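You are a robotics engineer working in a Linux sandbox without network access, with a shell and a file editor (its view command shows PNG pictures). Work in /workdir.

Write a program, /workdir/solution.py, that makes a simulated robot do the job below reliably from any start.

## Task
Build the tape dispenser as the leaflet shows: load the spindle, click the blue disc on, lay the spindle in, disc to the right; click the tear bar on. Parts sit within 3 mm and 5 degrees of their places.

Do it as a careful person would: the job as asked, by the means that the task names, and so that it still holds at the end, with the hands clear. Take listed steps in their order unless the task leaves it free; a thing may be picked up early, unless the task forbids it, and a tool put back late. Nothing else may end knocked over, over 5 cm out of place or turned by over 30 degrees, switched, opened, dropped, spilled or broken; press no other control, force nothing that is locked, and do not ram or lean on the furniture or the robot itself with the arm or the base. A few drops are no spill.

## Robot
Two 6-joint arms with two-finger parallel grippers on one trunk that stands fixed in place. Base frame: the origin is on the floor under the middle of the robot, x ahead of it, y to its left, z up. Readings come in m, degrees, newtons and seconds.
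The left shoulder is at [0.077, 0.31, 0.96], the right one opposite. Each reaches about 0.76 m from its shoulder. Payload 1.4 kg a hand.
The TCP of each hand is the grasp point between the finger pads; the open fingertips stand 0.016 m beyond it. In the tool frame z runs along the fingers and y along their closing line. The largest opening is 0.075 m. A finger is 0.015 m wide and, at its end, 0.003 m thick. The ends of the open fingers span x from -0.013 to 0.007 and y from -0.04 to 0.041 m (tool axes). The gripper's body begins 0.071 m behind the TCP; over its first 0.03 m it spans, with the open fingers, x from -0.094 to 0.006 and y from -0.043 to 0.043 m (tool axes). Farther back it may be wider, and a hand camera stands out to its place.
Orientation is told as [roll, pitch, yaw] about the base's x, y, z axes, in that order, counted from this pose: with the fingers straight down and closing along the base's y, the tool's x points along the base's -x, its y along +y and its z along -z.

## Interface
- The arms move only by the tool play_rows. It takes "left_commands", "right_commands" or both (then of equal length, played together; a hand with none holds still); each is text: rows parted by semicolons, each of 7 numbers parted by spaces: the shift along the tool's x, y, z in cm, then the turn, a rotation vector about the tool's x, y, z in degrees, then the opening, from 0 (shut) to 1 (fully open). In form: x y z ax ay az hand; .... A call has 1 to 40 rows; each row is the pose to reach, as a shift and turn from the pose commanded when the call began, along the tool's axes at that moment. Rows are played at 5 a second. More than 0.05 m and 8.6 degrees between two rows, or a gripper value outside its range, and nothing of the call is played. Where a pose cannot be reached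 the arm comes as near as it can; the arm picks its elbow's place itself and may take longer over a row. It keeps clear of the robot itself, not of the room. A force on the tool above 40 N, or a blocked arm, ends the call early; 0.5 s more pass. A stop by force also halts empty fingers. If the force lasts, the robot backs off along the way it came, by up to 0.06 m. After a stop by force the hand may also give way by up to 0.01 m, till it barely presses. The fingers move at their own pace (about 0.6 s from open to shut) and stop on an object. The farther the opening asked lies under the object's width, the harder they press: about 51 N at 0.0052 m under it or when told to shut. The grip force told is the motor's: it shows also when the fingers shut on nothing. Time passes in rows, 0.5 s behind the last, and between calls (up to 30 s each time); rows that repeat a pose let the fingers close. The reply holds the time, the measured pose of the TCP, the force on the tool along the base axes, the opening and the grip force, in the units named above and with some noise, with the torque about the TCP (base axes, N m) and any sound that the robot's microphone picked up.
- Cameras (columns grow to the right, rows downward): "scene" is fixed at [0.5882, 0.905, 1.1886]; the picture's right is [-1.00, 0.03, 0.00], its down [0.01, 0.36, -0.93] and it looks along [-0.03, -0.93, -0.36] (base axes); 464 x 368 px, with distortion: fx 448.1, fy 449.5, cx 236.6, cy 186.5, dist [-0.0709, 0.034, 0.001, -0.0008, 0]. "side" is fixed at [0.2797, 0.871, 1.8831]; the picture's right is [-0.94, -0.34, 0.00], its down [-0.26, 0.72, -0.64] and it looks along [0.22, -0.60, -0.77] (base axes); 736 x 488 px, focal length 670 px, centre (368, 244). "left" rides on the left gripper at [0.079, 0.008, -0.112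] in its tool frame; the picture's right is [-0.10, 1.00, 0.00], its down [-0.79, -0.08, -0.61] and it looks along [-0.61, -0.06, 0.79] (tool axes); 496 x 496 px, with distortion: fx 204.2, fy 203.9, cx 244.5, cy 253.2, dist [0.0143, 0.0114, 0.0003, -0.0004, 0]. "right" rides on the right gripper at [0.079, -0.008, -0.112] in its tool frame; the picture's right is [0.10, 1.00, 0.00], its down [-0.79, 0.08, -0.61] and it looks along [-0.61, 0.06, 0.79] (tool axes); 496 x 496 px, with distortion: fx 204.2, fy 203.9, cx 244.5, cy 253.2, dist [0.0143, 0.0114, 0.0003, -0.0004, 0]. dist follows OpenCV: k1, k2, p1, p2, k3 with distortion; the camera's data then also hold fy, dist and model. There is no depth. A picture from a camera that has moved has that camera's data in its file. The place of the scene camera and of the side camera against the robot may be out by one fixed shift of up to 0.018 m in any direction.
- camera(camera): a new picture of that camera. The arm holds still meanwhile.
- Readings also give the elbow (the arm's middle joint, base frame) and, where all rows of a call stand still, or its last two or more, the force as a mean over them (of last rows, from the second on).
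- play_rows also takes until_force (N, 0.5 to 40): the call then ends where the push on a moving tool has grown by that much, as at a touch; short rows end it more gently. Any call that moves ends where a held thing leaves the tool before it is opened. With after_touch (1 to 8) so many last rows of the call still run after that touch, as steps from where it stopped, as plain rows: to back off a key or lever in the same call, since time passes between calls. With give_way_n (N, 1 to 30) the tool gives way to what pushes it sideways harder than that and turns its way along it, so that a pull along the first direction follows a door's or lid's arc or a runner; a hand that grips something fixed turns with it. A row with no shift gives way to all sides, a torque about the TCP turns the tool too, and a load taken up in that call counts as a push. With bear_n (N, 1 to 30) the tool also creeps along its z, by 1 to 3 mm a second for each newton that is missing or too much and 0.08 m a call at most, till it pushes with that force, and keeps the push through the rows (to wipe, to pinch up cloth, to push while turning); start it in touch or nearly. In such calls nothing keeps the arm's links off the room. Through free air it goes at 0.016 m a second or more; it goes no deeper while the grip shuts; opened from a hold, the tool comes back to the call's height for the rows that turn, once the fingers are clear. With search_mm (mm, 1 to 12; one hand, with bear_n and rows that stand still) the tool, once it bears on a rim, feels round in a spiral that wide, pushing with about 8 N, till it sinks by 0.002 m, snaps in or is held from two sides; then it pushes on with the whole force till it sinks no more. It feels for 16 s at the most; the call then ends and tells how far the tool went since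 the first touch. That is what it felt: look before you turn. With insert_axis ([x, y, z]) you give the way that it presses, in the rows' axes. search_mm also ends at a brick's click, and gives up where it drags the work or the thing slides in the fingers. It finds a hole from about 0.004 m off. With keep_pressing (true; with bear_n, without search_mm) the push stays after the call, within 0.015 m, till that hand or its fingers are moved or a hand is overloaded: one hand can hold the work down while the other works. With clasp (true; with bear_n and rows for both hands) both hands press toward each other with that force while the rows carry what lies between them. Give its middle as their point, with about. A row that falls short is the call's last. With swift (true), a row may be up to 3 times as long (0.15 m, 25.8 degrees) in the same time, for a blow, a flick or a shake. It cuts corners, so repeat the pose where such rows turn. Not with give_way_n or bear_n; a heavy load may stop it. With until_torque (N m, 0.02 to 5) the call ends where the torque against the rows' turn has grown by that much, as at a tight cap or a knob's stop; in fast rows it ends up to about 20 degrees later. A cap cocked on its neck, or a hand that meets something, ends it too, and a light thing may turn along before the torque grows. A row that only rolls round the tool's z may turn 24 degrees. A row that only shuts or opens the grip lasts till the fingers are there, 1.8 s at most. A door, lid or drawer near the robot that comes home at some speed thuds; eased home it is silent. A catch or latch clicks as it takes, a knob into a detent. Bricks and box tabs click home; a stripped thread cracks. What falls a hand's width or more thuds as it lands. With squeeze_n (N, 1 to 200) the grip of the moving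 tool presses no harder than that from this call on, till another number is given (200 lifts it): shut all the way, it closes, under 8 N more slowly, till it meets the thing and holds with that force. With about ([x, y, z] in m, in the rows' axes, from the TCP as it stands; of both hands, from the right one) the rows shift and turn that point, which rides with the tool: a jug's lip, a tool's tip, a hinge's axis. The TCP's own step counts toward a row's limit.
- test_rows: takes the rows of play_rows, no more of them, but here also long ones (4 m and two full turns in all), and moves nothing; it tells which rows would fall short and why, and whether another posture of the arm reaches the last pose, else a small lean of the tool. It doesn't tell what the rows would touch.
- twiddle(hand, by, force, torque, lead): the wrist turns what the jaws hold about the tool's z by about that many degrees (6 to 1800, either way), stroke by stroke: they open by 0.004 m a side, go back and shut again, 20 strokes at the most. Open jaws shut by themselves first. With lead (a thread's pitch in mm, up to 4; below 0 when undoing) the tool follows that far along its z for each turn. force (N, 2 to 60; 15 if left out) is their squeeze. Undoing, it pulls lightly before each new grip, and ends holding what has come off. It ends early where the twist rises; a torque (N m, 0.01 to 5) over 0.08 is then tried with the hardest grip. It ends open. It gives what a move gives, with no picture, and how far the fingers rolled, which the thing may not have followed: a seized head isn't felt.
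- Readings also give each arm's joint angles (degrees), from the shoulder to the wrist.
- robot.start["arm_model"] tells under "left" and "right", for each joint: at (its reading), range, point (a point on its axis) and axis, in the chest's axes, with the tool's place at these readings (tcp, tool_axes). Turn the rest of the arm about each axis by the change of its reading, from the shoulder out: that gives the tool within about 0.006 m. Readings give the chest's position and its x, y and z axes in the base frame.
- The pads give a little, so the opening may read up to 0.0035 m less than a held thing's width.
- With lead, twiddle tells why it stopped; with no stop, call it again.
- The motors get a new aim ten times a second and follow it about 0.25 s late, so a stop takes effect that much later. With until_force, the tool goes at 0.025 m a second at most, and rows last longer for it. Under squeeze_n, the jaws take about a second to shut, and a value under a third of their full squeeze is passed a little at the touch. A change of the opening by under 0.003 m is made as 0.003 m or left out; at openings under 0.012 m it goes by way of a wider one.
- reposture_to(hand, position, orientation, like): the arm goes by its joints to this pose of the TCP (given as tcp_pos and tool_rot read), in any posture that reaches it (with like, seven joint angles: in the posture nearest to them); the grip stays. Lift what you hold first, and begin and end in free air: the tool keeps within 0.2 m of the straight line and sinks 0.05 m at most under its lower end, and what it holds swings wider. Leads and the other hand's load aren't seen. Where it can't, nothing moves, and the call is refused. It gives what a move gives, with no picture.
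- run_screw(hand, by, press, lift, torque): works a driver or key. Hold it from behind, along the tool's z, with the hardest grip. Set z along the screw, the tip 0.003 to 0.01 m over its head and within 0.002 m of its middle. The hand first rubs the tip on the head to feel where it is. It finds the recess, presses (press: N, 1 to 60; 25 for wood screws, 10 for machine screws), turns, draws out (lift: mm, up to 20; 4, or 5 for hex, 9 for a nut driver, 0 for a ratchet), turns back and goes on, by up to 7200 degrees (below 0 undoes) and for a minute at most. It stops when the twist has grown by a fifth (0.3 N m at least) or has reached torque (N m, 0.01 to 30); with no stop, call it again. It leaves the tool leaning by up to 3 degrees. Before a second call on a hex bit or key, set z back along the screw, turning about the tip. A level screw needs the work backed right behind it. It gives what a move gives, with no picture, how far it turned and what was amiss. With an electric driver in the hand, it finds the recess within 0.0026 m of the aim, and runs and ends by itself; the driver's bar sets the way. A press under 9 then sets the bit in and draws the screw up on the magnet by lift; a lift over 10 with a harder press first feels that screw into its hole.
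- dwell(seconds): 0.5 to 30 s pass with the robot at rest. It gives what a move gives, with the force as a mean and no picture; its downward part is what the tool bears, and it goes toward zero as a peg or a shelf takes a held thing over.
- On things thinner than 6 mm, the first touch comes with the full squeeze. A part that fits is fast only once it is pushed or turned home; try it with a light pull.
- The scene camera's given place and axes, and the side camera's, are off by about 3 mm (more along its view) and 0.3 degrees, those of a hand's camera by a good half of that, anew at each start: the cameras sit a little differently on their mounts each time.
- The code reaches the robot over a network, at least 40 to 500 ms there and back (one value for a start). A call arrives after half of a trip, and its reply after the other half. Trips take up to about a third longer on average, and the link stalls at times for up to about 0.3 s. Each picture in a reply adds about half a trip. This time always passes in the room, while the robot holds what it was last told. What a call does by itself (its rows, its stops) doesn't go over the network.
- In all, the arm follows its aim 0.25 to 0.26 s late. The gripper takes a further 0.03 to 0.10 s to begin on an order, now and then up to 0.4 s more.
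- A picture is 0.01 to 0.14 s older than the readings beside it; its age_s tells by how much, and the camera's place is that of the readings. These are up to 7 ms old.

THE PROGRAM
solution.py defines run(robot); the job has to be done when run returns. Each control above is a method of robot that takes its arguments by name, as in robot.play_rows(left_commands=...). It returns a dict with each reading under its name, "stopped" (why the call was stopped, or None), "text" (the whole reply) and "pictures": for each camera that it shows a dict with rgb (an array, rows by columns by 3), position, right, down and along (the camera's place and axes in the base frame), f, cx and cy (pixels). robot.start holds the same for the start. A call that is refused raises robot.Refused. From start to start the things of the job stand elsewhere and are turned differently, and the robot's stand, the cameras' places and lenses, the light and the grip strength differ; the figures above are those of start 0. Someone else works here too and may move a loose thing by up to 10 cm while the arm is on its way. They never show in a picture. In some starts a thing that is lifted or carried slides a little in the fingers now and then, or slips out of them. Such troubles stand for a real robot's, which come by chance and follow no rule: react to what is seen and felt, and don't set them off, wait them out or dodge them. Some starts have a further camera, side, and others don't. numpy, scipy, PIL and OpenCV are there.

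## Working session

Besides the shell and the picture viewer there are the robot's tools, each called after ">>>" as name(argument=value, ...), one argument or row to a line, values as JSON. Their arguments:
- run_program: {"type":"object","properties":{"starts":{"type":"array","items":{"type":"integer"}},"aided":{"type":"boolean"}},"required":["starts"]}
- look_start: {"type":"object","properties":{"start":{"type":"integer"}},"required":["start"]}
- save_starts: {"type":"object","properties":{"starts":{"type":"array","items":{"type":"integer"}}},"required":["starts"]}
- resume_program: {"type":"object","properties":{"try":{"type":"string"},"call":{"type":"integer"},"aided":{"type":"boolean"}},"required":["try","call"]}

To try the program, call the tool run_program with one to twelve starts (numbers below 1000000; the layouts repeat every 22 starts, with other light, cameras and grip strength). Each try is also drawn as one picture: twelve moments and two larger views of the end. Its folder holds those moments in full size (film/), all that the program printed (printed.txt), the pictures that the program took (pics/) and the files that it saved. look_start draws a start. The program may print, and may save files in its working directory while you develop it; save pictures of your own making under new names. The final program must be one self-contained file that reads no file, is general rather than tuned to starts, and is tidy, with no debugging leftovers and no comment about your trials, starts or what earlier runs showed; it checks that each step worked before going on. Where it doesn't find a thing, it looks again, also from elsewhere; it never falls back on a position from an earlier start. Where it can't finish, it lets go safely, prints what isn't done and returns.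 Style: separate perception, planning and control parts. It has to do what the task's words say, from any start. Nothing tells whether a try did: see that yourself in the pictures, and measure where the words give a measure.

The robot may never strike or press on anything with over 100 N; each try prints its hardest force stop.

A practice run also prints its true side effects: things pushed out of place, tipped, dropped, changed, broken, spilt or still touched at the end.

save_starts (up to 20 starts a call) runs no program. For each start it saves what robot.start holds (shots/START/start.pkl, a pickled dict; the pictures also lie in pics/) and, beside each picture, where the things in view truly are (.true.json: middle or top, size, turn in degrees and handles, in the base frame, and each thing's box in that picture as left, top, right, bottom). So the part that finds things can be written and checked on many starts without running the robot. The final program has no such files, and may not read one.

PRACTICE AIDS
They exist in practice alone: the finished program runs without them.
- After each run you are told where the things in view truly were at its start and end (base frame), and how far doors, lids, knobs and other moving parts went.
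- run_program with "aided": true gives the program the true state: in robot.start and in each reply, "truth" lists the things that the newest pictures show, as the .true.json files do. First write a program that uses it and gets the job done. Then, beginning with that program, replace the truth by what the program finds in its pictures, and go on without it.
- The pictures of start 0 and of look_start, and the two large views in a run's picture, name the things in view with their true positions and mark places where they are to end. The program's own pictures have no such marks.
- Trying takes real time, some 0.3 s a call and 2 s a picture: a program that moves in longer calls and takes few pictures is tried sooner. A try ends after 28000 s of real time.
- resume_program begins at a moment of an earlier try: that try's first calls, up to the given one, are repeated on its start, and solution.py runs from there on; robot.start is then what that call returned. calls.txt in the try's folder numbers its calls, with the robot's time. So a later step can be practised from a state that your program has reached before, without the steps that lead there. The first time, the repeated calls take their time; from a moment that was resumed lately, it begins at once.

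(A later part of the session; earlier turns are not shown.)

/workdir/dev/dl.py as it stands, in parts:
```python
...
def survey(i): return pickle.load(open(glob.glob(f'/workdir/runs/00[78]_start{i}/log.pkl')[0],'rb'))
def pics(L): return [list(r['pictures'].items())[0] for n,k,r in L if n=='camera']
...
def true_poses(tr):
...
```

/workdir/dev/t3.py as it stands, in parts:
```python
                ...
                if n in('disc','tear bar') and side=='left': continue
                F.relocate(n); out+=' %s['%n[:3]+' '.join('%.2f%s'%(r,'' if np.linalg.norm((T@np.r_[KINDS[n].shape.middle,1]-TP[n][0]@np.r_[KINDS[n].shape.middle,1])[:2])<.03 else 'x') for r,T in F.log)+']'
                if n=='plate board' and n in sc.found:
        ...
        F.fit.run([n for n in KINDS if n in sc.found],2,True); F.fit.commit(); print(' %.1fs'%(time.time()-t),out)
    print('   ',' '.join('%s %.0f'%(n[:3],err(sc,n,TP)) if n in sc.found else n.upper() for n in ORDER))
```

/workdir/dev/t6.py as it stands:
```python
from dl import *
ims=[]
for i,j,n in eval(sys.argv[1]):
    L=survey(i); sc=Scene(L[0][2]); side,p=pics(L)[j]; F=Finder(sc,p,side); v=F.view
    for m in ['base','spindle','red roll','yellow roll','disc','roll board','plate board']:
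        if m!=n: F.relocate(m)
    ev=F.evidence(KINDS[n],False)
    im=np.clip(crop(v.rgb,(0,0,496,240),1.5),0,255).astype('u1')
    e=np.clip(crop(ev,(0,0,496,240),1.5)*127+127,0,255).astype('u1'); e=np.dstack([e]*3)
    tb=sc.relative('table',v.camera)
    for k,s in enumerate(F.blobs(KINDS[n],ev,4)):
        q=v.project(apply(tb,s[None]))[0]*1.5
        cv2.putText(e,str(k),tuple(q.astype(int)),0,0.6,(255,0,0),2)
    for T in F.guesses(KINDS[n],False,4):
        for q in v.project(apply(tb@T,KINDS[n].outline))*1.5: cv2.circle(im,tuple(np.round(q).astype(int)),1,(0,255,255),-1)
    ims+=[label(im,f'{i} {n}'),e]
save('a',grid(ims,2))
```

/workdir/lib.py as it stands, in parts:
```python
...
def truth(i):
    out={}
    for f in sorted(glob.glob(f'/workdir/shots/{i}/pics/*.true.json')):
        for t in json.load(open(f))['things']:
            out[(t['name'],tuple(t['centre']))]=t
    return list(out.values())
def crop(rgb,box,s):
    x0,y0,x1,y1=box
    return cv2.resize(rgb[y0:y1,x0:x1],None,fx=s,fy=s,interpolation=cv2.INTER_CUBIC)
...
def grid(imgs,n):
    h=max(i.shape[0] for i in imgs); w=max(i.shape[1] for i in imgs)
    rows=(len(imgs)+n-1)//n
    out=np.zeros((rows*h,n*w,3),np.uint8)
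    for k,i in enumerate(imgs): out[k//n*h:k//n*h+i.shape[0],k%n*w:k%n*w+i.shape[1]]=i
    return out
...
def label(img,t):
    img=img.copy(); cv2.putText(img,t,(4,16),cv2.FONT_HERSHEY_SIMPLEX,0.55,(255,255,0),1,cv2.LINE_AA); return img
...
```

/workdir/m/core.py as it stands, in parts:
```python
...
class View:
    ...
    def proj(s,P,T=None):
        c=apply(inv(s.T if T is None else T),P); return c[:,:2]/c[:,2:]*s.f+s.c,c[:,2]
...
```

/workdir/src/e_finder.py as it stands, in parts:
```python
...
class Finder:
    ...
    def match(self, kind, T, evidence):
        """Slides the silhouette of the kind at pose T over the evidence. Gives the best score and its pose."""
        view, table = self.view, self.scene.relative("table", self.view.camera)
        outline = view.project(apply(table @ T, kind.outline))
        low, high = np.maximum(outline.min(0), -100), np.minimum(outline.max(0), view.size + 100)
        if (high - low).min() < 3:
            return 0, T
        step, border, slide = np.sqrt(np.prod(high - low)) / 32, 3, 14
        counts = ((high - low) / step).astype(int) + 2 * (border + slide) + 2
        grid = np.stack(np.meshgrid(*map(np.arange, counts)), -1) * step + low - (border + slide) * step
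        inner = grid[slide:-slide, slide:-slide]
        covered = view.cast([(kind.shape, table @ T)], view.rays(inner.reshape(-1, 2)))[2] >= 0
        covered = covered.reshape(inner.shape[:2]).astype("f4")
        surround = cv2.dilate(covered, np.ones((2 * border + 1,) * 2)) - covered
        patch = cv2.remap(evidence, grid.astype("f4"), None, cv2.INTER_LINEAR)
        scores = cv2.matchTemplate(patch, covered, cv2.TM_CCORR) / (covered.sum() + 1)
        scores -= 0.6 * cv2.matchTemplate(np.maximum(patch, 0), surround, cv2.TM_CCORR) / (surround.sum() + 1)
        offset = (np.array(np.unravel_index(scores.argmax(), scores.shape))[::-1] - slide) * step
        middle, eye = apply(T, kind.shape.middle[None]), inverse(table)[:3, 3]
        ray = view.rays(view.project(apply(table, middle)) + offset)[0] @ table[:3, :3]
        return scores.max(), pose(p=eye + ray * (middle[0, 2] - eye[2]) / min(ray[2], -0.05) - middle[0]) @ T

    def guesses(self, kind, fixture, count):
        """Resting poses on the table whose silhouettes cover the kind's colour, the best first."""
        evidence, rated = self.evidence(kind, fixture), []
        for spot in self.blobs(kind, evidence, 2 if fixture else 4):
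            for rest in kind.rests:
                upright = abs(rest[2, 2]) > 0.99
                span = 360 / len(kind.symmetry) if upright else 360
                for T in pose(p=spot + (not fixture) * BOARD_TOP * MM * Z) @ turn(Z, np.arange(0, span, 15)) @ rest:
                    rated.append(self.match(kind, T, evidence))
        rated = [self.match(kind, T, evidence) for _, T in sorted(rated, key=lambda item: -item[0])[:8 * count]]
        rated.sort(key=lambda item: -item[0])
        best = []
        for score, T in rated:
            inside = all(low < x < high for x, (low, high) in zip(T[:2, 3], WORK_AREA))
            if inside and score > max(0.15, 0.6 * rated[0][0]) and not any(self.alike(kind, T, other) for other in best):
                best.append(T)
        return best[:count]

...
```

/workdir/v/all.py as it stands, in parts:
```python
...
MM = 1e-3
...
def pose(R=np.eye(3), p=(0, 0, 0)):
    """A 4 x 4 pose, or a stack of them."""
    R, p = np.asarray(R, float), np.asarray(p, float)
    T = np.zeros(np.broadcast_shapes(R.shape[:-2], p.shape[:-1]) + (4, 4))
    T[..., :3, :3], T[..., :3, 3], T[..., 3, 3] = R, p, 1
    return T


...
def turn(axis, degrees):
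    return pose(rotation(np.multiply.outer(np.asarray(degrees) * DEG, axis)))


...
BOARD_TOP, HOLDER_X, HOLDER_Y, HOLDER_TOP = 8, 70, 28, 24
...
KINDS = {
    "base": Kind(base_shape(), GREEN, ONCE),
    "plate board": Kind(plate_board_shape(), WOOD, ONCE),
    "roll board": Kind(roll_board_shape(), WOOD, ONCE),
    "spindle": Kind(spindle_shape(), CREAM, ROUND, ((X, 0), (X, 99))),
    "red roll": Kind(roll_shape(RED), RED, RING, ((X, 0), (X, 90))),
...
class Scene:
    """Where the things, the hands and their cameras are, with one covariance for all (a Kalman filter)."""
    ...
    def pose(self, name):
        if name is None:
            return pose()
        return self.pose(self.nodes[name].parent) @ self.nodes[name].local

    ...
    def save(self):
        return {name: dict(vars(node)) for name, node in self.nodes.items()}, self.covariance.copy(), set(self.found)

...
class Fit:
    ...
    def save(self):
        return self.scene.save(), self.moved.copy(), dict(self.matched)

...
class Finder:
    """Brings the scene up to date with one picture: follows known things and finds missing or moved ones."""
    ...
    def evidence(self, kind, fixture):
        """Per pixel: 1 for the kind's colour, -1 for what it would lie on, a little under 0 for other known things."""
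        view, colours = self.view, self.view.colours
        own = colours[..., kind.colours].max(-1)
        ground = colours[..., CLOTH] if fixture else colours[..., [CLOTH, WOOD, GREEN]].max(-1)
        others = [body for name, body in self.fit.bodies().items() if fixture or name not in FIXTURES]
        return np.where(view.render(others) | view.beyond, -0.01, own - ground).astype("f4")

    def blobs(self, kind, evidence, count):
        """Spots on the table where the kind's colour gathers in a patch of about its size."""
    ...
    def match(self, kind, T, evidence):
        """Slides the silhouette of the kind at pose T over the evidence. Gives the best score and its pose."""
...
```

View /workdir/v/a.png

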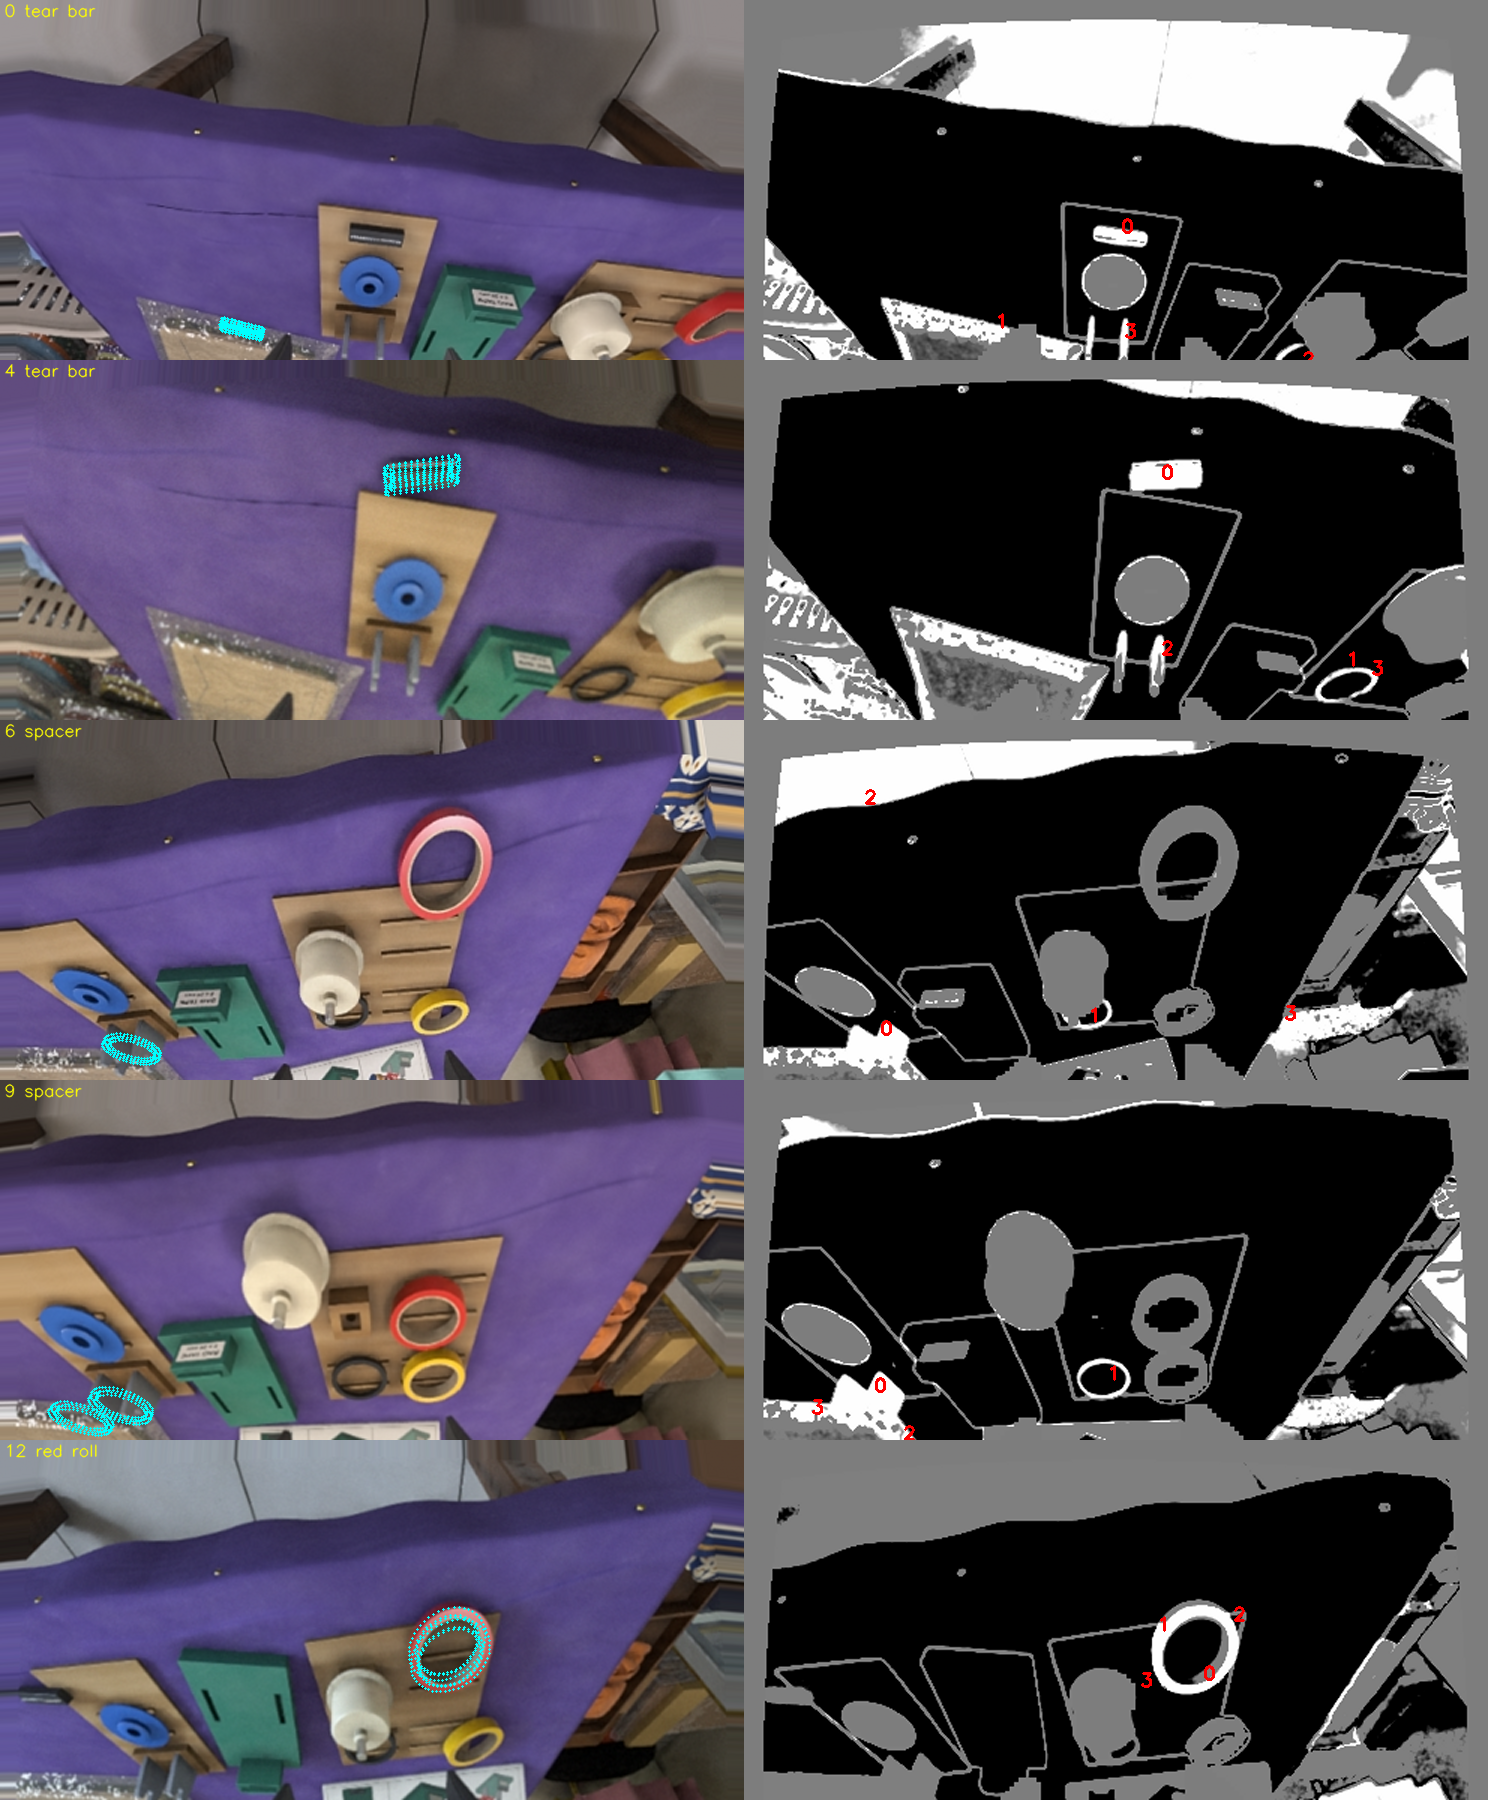

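```bash
cd /workdir/dev; export OMP_NUM_THREADS=1 OPENBLAS_NUM_THREADS=1; cat > t7.py <<'EOF'
from dl import *
for i,j,n in ((0,1,'tear bar'),(9,0,'spacer')):
    L=survey(i); sc=Scene(L[0][2]); side,p=pics(L)[j]; F=Finder(sc,p,side); v=F.view
    kind=KINDS[n]; ev=F.evidence(kind,False)
    for spot in F.blobs(kind,ev,4):
        r=[F.match(kind,T,ev) for T in pose(p=spot+BOARD_TOP*MM*Z)@turn(Z,np.arange(0,180,15))@kind.rests[0]]
        b=max(r,key=lambda x:x[0]); c=F.match(kind,b[1],ev); print(n,spot,b[0],b[1][:3,3],c[0],c[1][:3,3])
    print(true_poses(lib.truth(i))[n][0][:3,3])
EOF
python t7.py
```

```text
tear bar [ 0.41 -0.2   0.  ] 0.5964077 [ 0.42 -0.2   0.01] 0.6108875 [ 0.42 -0.2   0.01]
tear bar [ 0.67 -0.16  0.  ] 0.51421124 [ 0.67 -0.16  0.01] 0.536966 [ 0.67 -0.16  0.01]
tear bar [ 0.67 -0.42  0.  ] 0.61948204 [ 0.66 -0.44  0.01] 0.625259 [ 0.66 -0.44  0.01]
tear bar [ 0.64 -0.24  0.  ] 0.39090183 [ 0.66 -0.24  0.01] 0.44247445 [ 0.67 -0.24  0.01]
[ 0.37 -0.22  0.76]
spacer [ 0.54 -0.24  0.  ] 0.46602708 [ 0.56 -0.26  0.01] 0.45407563 [ 0.56 -0.26  0.01]
spacer [0.56 0.18 0.  ] 0.118447326 [0.55 0.19 0.01] 0.25178787 [0.54 0.19 0.01]
spacer [ 0.67 -0.29  0.  ] 0.38401017 [ 0.61 -0.27  0.01] 0.42119324 [ 0.57 -0.26  0.01]
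spacer [ 0.58 -0.4   0.  ] 0.38562396 [ 0.58 -0.36  0.01] 0.39679015 [ 0.58 -0.36  0.01]
[0.52 0.2  0.77]
```

```bash
cd /workdir/dev; export OMP_NUM_THREADS=1 OPENBLAS_NUM_THREADS=1; python - <<'EOF'
p='/workdir/src/e_finder.py'; s=open(p).read()
s=s.replace("step, border, slide = np.sqrt(np.prod(high - low)) / 32, 3, 14","step = np.sqrt(np.prod(high - low)) / 32\n        gap = int(2 / step)\n        border, slide = gap + 3, 24")
s=s.replace("surround = cv2.dilate(covered, np.ones((2 * border + 1,) * 2)) - covered","surround = np.subtract(*(cv2.dilate(covered, np.ones((2 * width + 1,) * 2)) for width in (border, gap)))")
s=s.replace("scores -= 0.6 * cv2.matchTemplate(np.maximum(patch, 0), surround, cv2.TM_CCORR) / (surround.sum() + 1)","scores -= 0.8 * cv2.matchTemplate(np.maximum(patch + 0.3, 0), surround, cv2.TM_CCORR) / (surround.sum() + 1)")
old=s[s.index("        evidence, rated = self.evidence"):s.index("        rated.sort(")]
new='''        evidence, rated = self.evidence(kind, fixture), []
        for spot in self.blobs(kind, evidence, 2 if fixture else 4):
            for rest in kind.rests:
                span = 360 / len(kind.symmetry) if abs(rest[2, 2]) > 0.99 else 360
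                turns = pose(p=spot + (not fixture) * BOARD_TOP * MM * Z) @ turn(Z, np.arange(0, span, 15)) @ rest
                rough = sorted((self.match(kind, T, evidence) for T in turns), key=lambda item: -item[0])
                rated += [self.match(kind, T, evidence) for _, T in rough[:12 if fixture else 4]]
'''
s=s.replace(old,new)
open(p,'w').write(s)
p='t3.py'; s=open(p).read()
s=s.replace("'' if np.linalg","'' if n not in TP or np.linalg").replace("<.03 else","<.06 else").replace("if n in sc.found else n.upper()","if n in sc.found and n in TP else n.upper()")
open(p,'w').write(s)
EOF
python t3.py 0 1 2 3 4 5 6 7 8 9 10 > /tmp/a.txt & python t3.py 11 12 13 14 15 16 17 18 19 20 21 > /tmp/b.txt; wait; cat /tmp/a.txt /tmp/b.txt | sed 's/\(bas\|rol\|pla\|spi\|dis\)\[[^]]*\]//g' | cut -c1-260
```

```text
start 0
 1.5s    red[0.67 0.22] yel[0.53 0.38]  spa[0.15x 0.28x 0.68]
 1.0s    tea[0.31x 0.31x 0.35x 0.00x]
    bas 13 spi 9 red 9 yel 13 dis 14 rol 10 pla 16 spa 12 TEAR BAR
start 1
 1.4s    red[0.46] yel[0.56 0.28]  spa[0.72]
 1.0s    tea[0.60 0.68 0.65 0.68]
    bas 13 spi 13 red 14 yel 12 dis 15 rol 12 pla 14 spa 12 tea 14
start 2
 1.3s    red[0.62] yel[0.48 0.21]  spa[0.80]
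 1.1s    tea[0.56 0.64 0.45 0.66]
    bas 6 spi 3 red 2 yel 5 dis 8 rol 4 pla 7 spa 5 tea 10
start 3
 1.4s    red[0.66] yel[0.65 0.29]  spa[0.77 0.15x]
 1.1s    tea[0.49 0.64 0.66 0.56]
    bas 9 spi 8 red 8 yel 10 dis 14 rol 9 pla 9 spa 9 tea 9
start 4
 1.2s    red[0.49] yel[0.50]  spa[0.73 0.19x]
 1.0s    tea[0.75 0.68 0.70 0.69]
    bas 6 spi 5 red 9 yel 8 dis 9 rol 6 pla 6 spa 7 tea 4
start 5
 1.3s    red[0.66] yel[0.52]  spa[0.76 0.19x]
 1.1s    tea[0.73 0.69 0.70 0.65]
    bas 9 spi 7 red 9 yel 12 dis 12 rol 9 pla 9 spa 10 tea 7
start 6
 1.2s    red[0.66] yel[0.54]  spa[0.18x]
 1.1s    spa[] tea[0.63 0.67 0.58 0.62]
    bas 13 spi 8 red 8 yel 15 dis 16 rol 11 pla 14 SPACER tea 14
start 7
 1.2s    red[0.51] yel[0.49]  spa[]
 1.0s    spa[] tea[0.73 0.72 0.60 0.57]
    bas 3 spi 2 red 3 yel 5 dis 6 rol 2 pla 5 SPACER tea 6
start 8
 1.3s    red[0.63] yel[0.51]  spa[0.71 0.20x]
 1.0s    tea[0.00x 0.00x 0.34x 0.30x]
    bas 4 spi 3 red 4 yel 5 dis 9 rol 4 pla 3 spa 4 TEAR BAR
start 9
 1.3s    red[0.62] yel[0.51 0.35]  spa[0.15x 0.70]
 1.0s    tea[0.61 0.69 0.48 0.45]
    bas 8 spi 4 red 7 yel 9 dis 9 rol 7 pla 8 spa 8 tea 10
start 10
 1.3s    red[0.54] yel[0.61]  spa[0.79]
 0.8s    tea[0.50 0.54 0.52 0.47]
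    bas 13 spi 7 red 7 yel 10 dis 20 rol 8 PLATE BOARD spa 11 tea 15
start 11
 1.4s    red[0.59] yel[0.48]  spa[0.20x 0.67]
 1.1s    tea[0.57 0.70 0.58 0.58]
    bas 13 spi 11 red 11 yel 16 dis 15 rol 12 pla 14 spa 14 tea 11
start 12
 1.3s    red[0.55] yel[0.27 0.52]  spa[0.16x 0.62]
 1.1s    tea[0.53 0.56 0.64 0.62]
    bas 7 spi 8 red 9 yel 13 dis 12 rol 8 PLATE BOARD spa 11 tea 7
start 13
 1.3s    red[0.57] yel[0.59 0.36]  spa[0.20x]
 1.0s    spa[] tea[0.55 0.66 0.67 0.54]
    bas 19 spi 14 red 14 yel 21 dis 20 rol 18 pla 18 SPACER tea 18
start 14
 1.2s    red[0.62] yel[0.56]  spa[0.15x]
 1.0s    spa[] tea[0.33x 0.65 0.65 0.31x]
    bas 4 spi 3 red 3 yel 7 dis 6 rol 4 pla 2 SPACER tea 3
start 15
 1.3s    red[0.53] yel[0.63 0.29]  spa[0.71 0.15x]
 1.0s    tea[0.52 0.57 0.51 0.44]
    bas 10 spi 10 red 7 yel 7 dis 11 rol 9 pla 11 spa 10 tea 9
start 16
 1.3s    red[0.69 0.08] yel[0.57]  spa[0.21x]
 1.1s    spa[0.70] tea[0.76 0.74 0.75 0.56]
    bas 9 spi 6 red 7 yel 11 dis 10 rol 7 pla 10 spa 19 tea 7
start 17
 1.2s    red[0.59] yel[0.48]  spa[0.62 0.19x]
 1.0s    tea[0.61 0.69 0.59 0.55]
    bas 13 spi 12 red 13 yel 13 dis 18 rol 12 pla 13 spa 12 tea 13
start 18
 1.2s    red[0.62] yel[0.55]  spa[0.20x]
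 1.0s    spa[] tea[0.55 0.61 0.57 0.60]
    bas 17 spi 14 red 15 yel 20 dis 17 rol 17 pla 14 SPACER tea 13
start 19
 1.2s    red[0.51] yel[0.55]  spa[0.61]
 1.0s    tea[0.22x 0.39x 0.39x 0.31x]
    bas 21 spi 15 red 17 yel 21 dis 20 rol 18 pla 19 spa 20 TEAR BAR
start 20
 1.3s    red[0.53] yel[0.51]  spa[0.22x 0.64]
 1.0s    tea[0.46x 0.00x 0.00x 0.00x]
    bas 1 spi 2 red 6 yel 7 dis 11 rol 4 pla 5 spa 5 tea 636
start 21
 1.3s    red[0.36] yel[0.60]  spa[0.78]
 1.0s  red[]   tea[0.57 0.64 0.62 0.50]
    bas 4 spi 2 RED ROLL yel 12 dis 5 rol 3 pla 3 spa 4 tea 9
```

```bash
cd /workdir/dev; export OMP_NUM_THREADS=1 OPENBLAS_NUM_THREADS=1; python t6.py "((0,1,'tear bar'),(8,1,'tear bar'),(19,1,'tear bar'),(20,1,'tear bar'),(21,0,'red roll'))"
```

```text
(no output)
```

View /workdir/v/a.png

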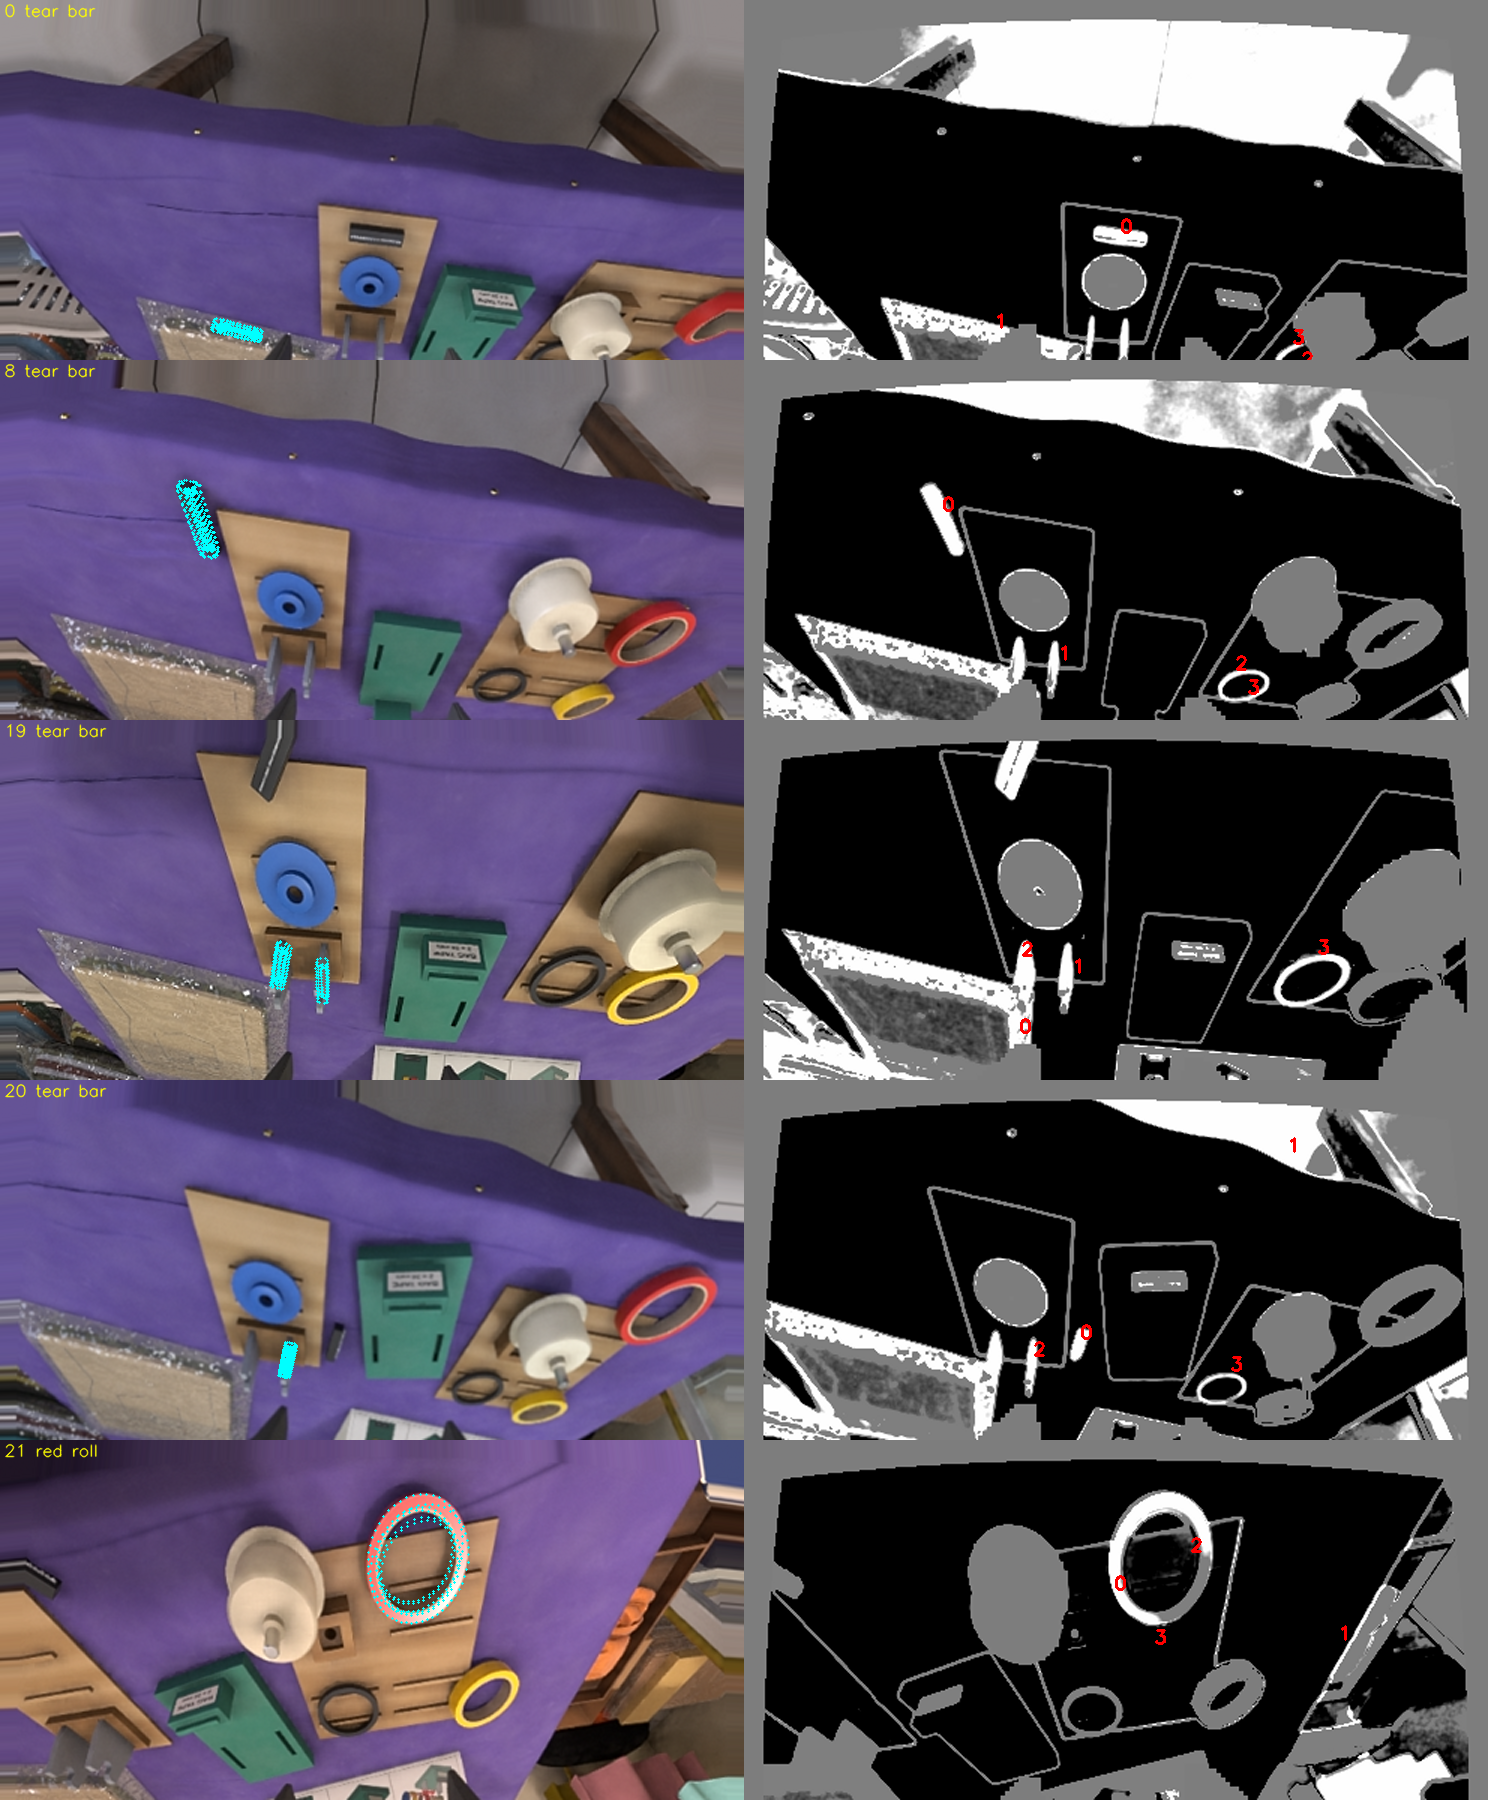

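```bash
cd /workdir/dev; export OMP_NUM_THREADS=1 OPENBLAS_NUM_THREADS=1; cat > t8.py <<'EOF'
from dl import *
ims=[]
for i in (0,1,2,3,4,5,6,8,9,13,20,21):
    L=survey(i); TP=true_poses(lib.truth(i)); c=TP['tear bar'][0][:3,3]
    for j in (1,3):
        side,p=pics(L)[j]; q=lib.proj(p,c)[0]; x,y=np.clip(q-45,0,400).astype(int)
        ims.append(label(np.clip(crop(p['rgb'],(x,y,x+90,y+90),2.7)*1.5,0,255).astype('u1'),f"{i} {TP['tear bar'][1]:.0f}"))
save('a',grid(ims,6))
EOF
python t8.py
```

```text
(no output)
```

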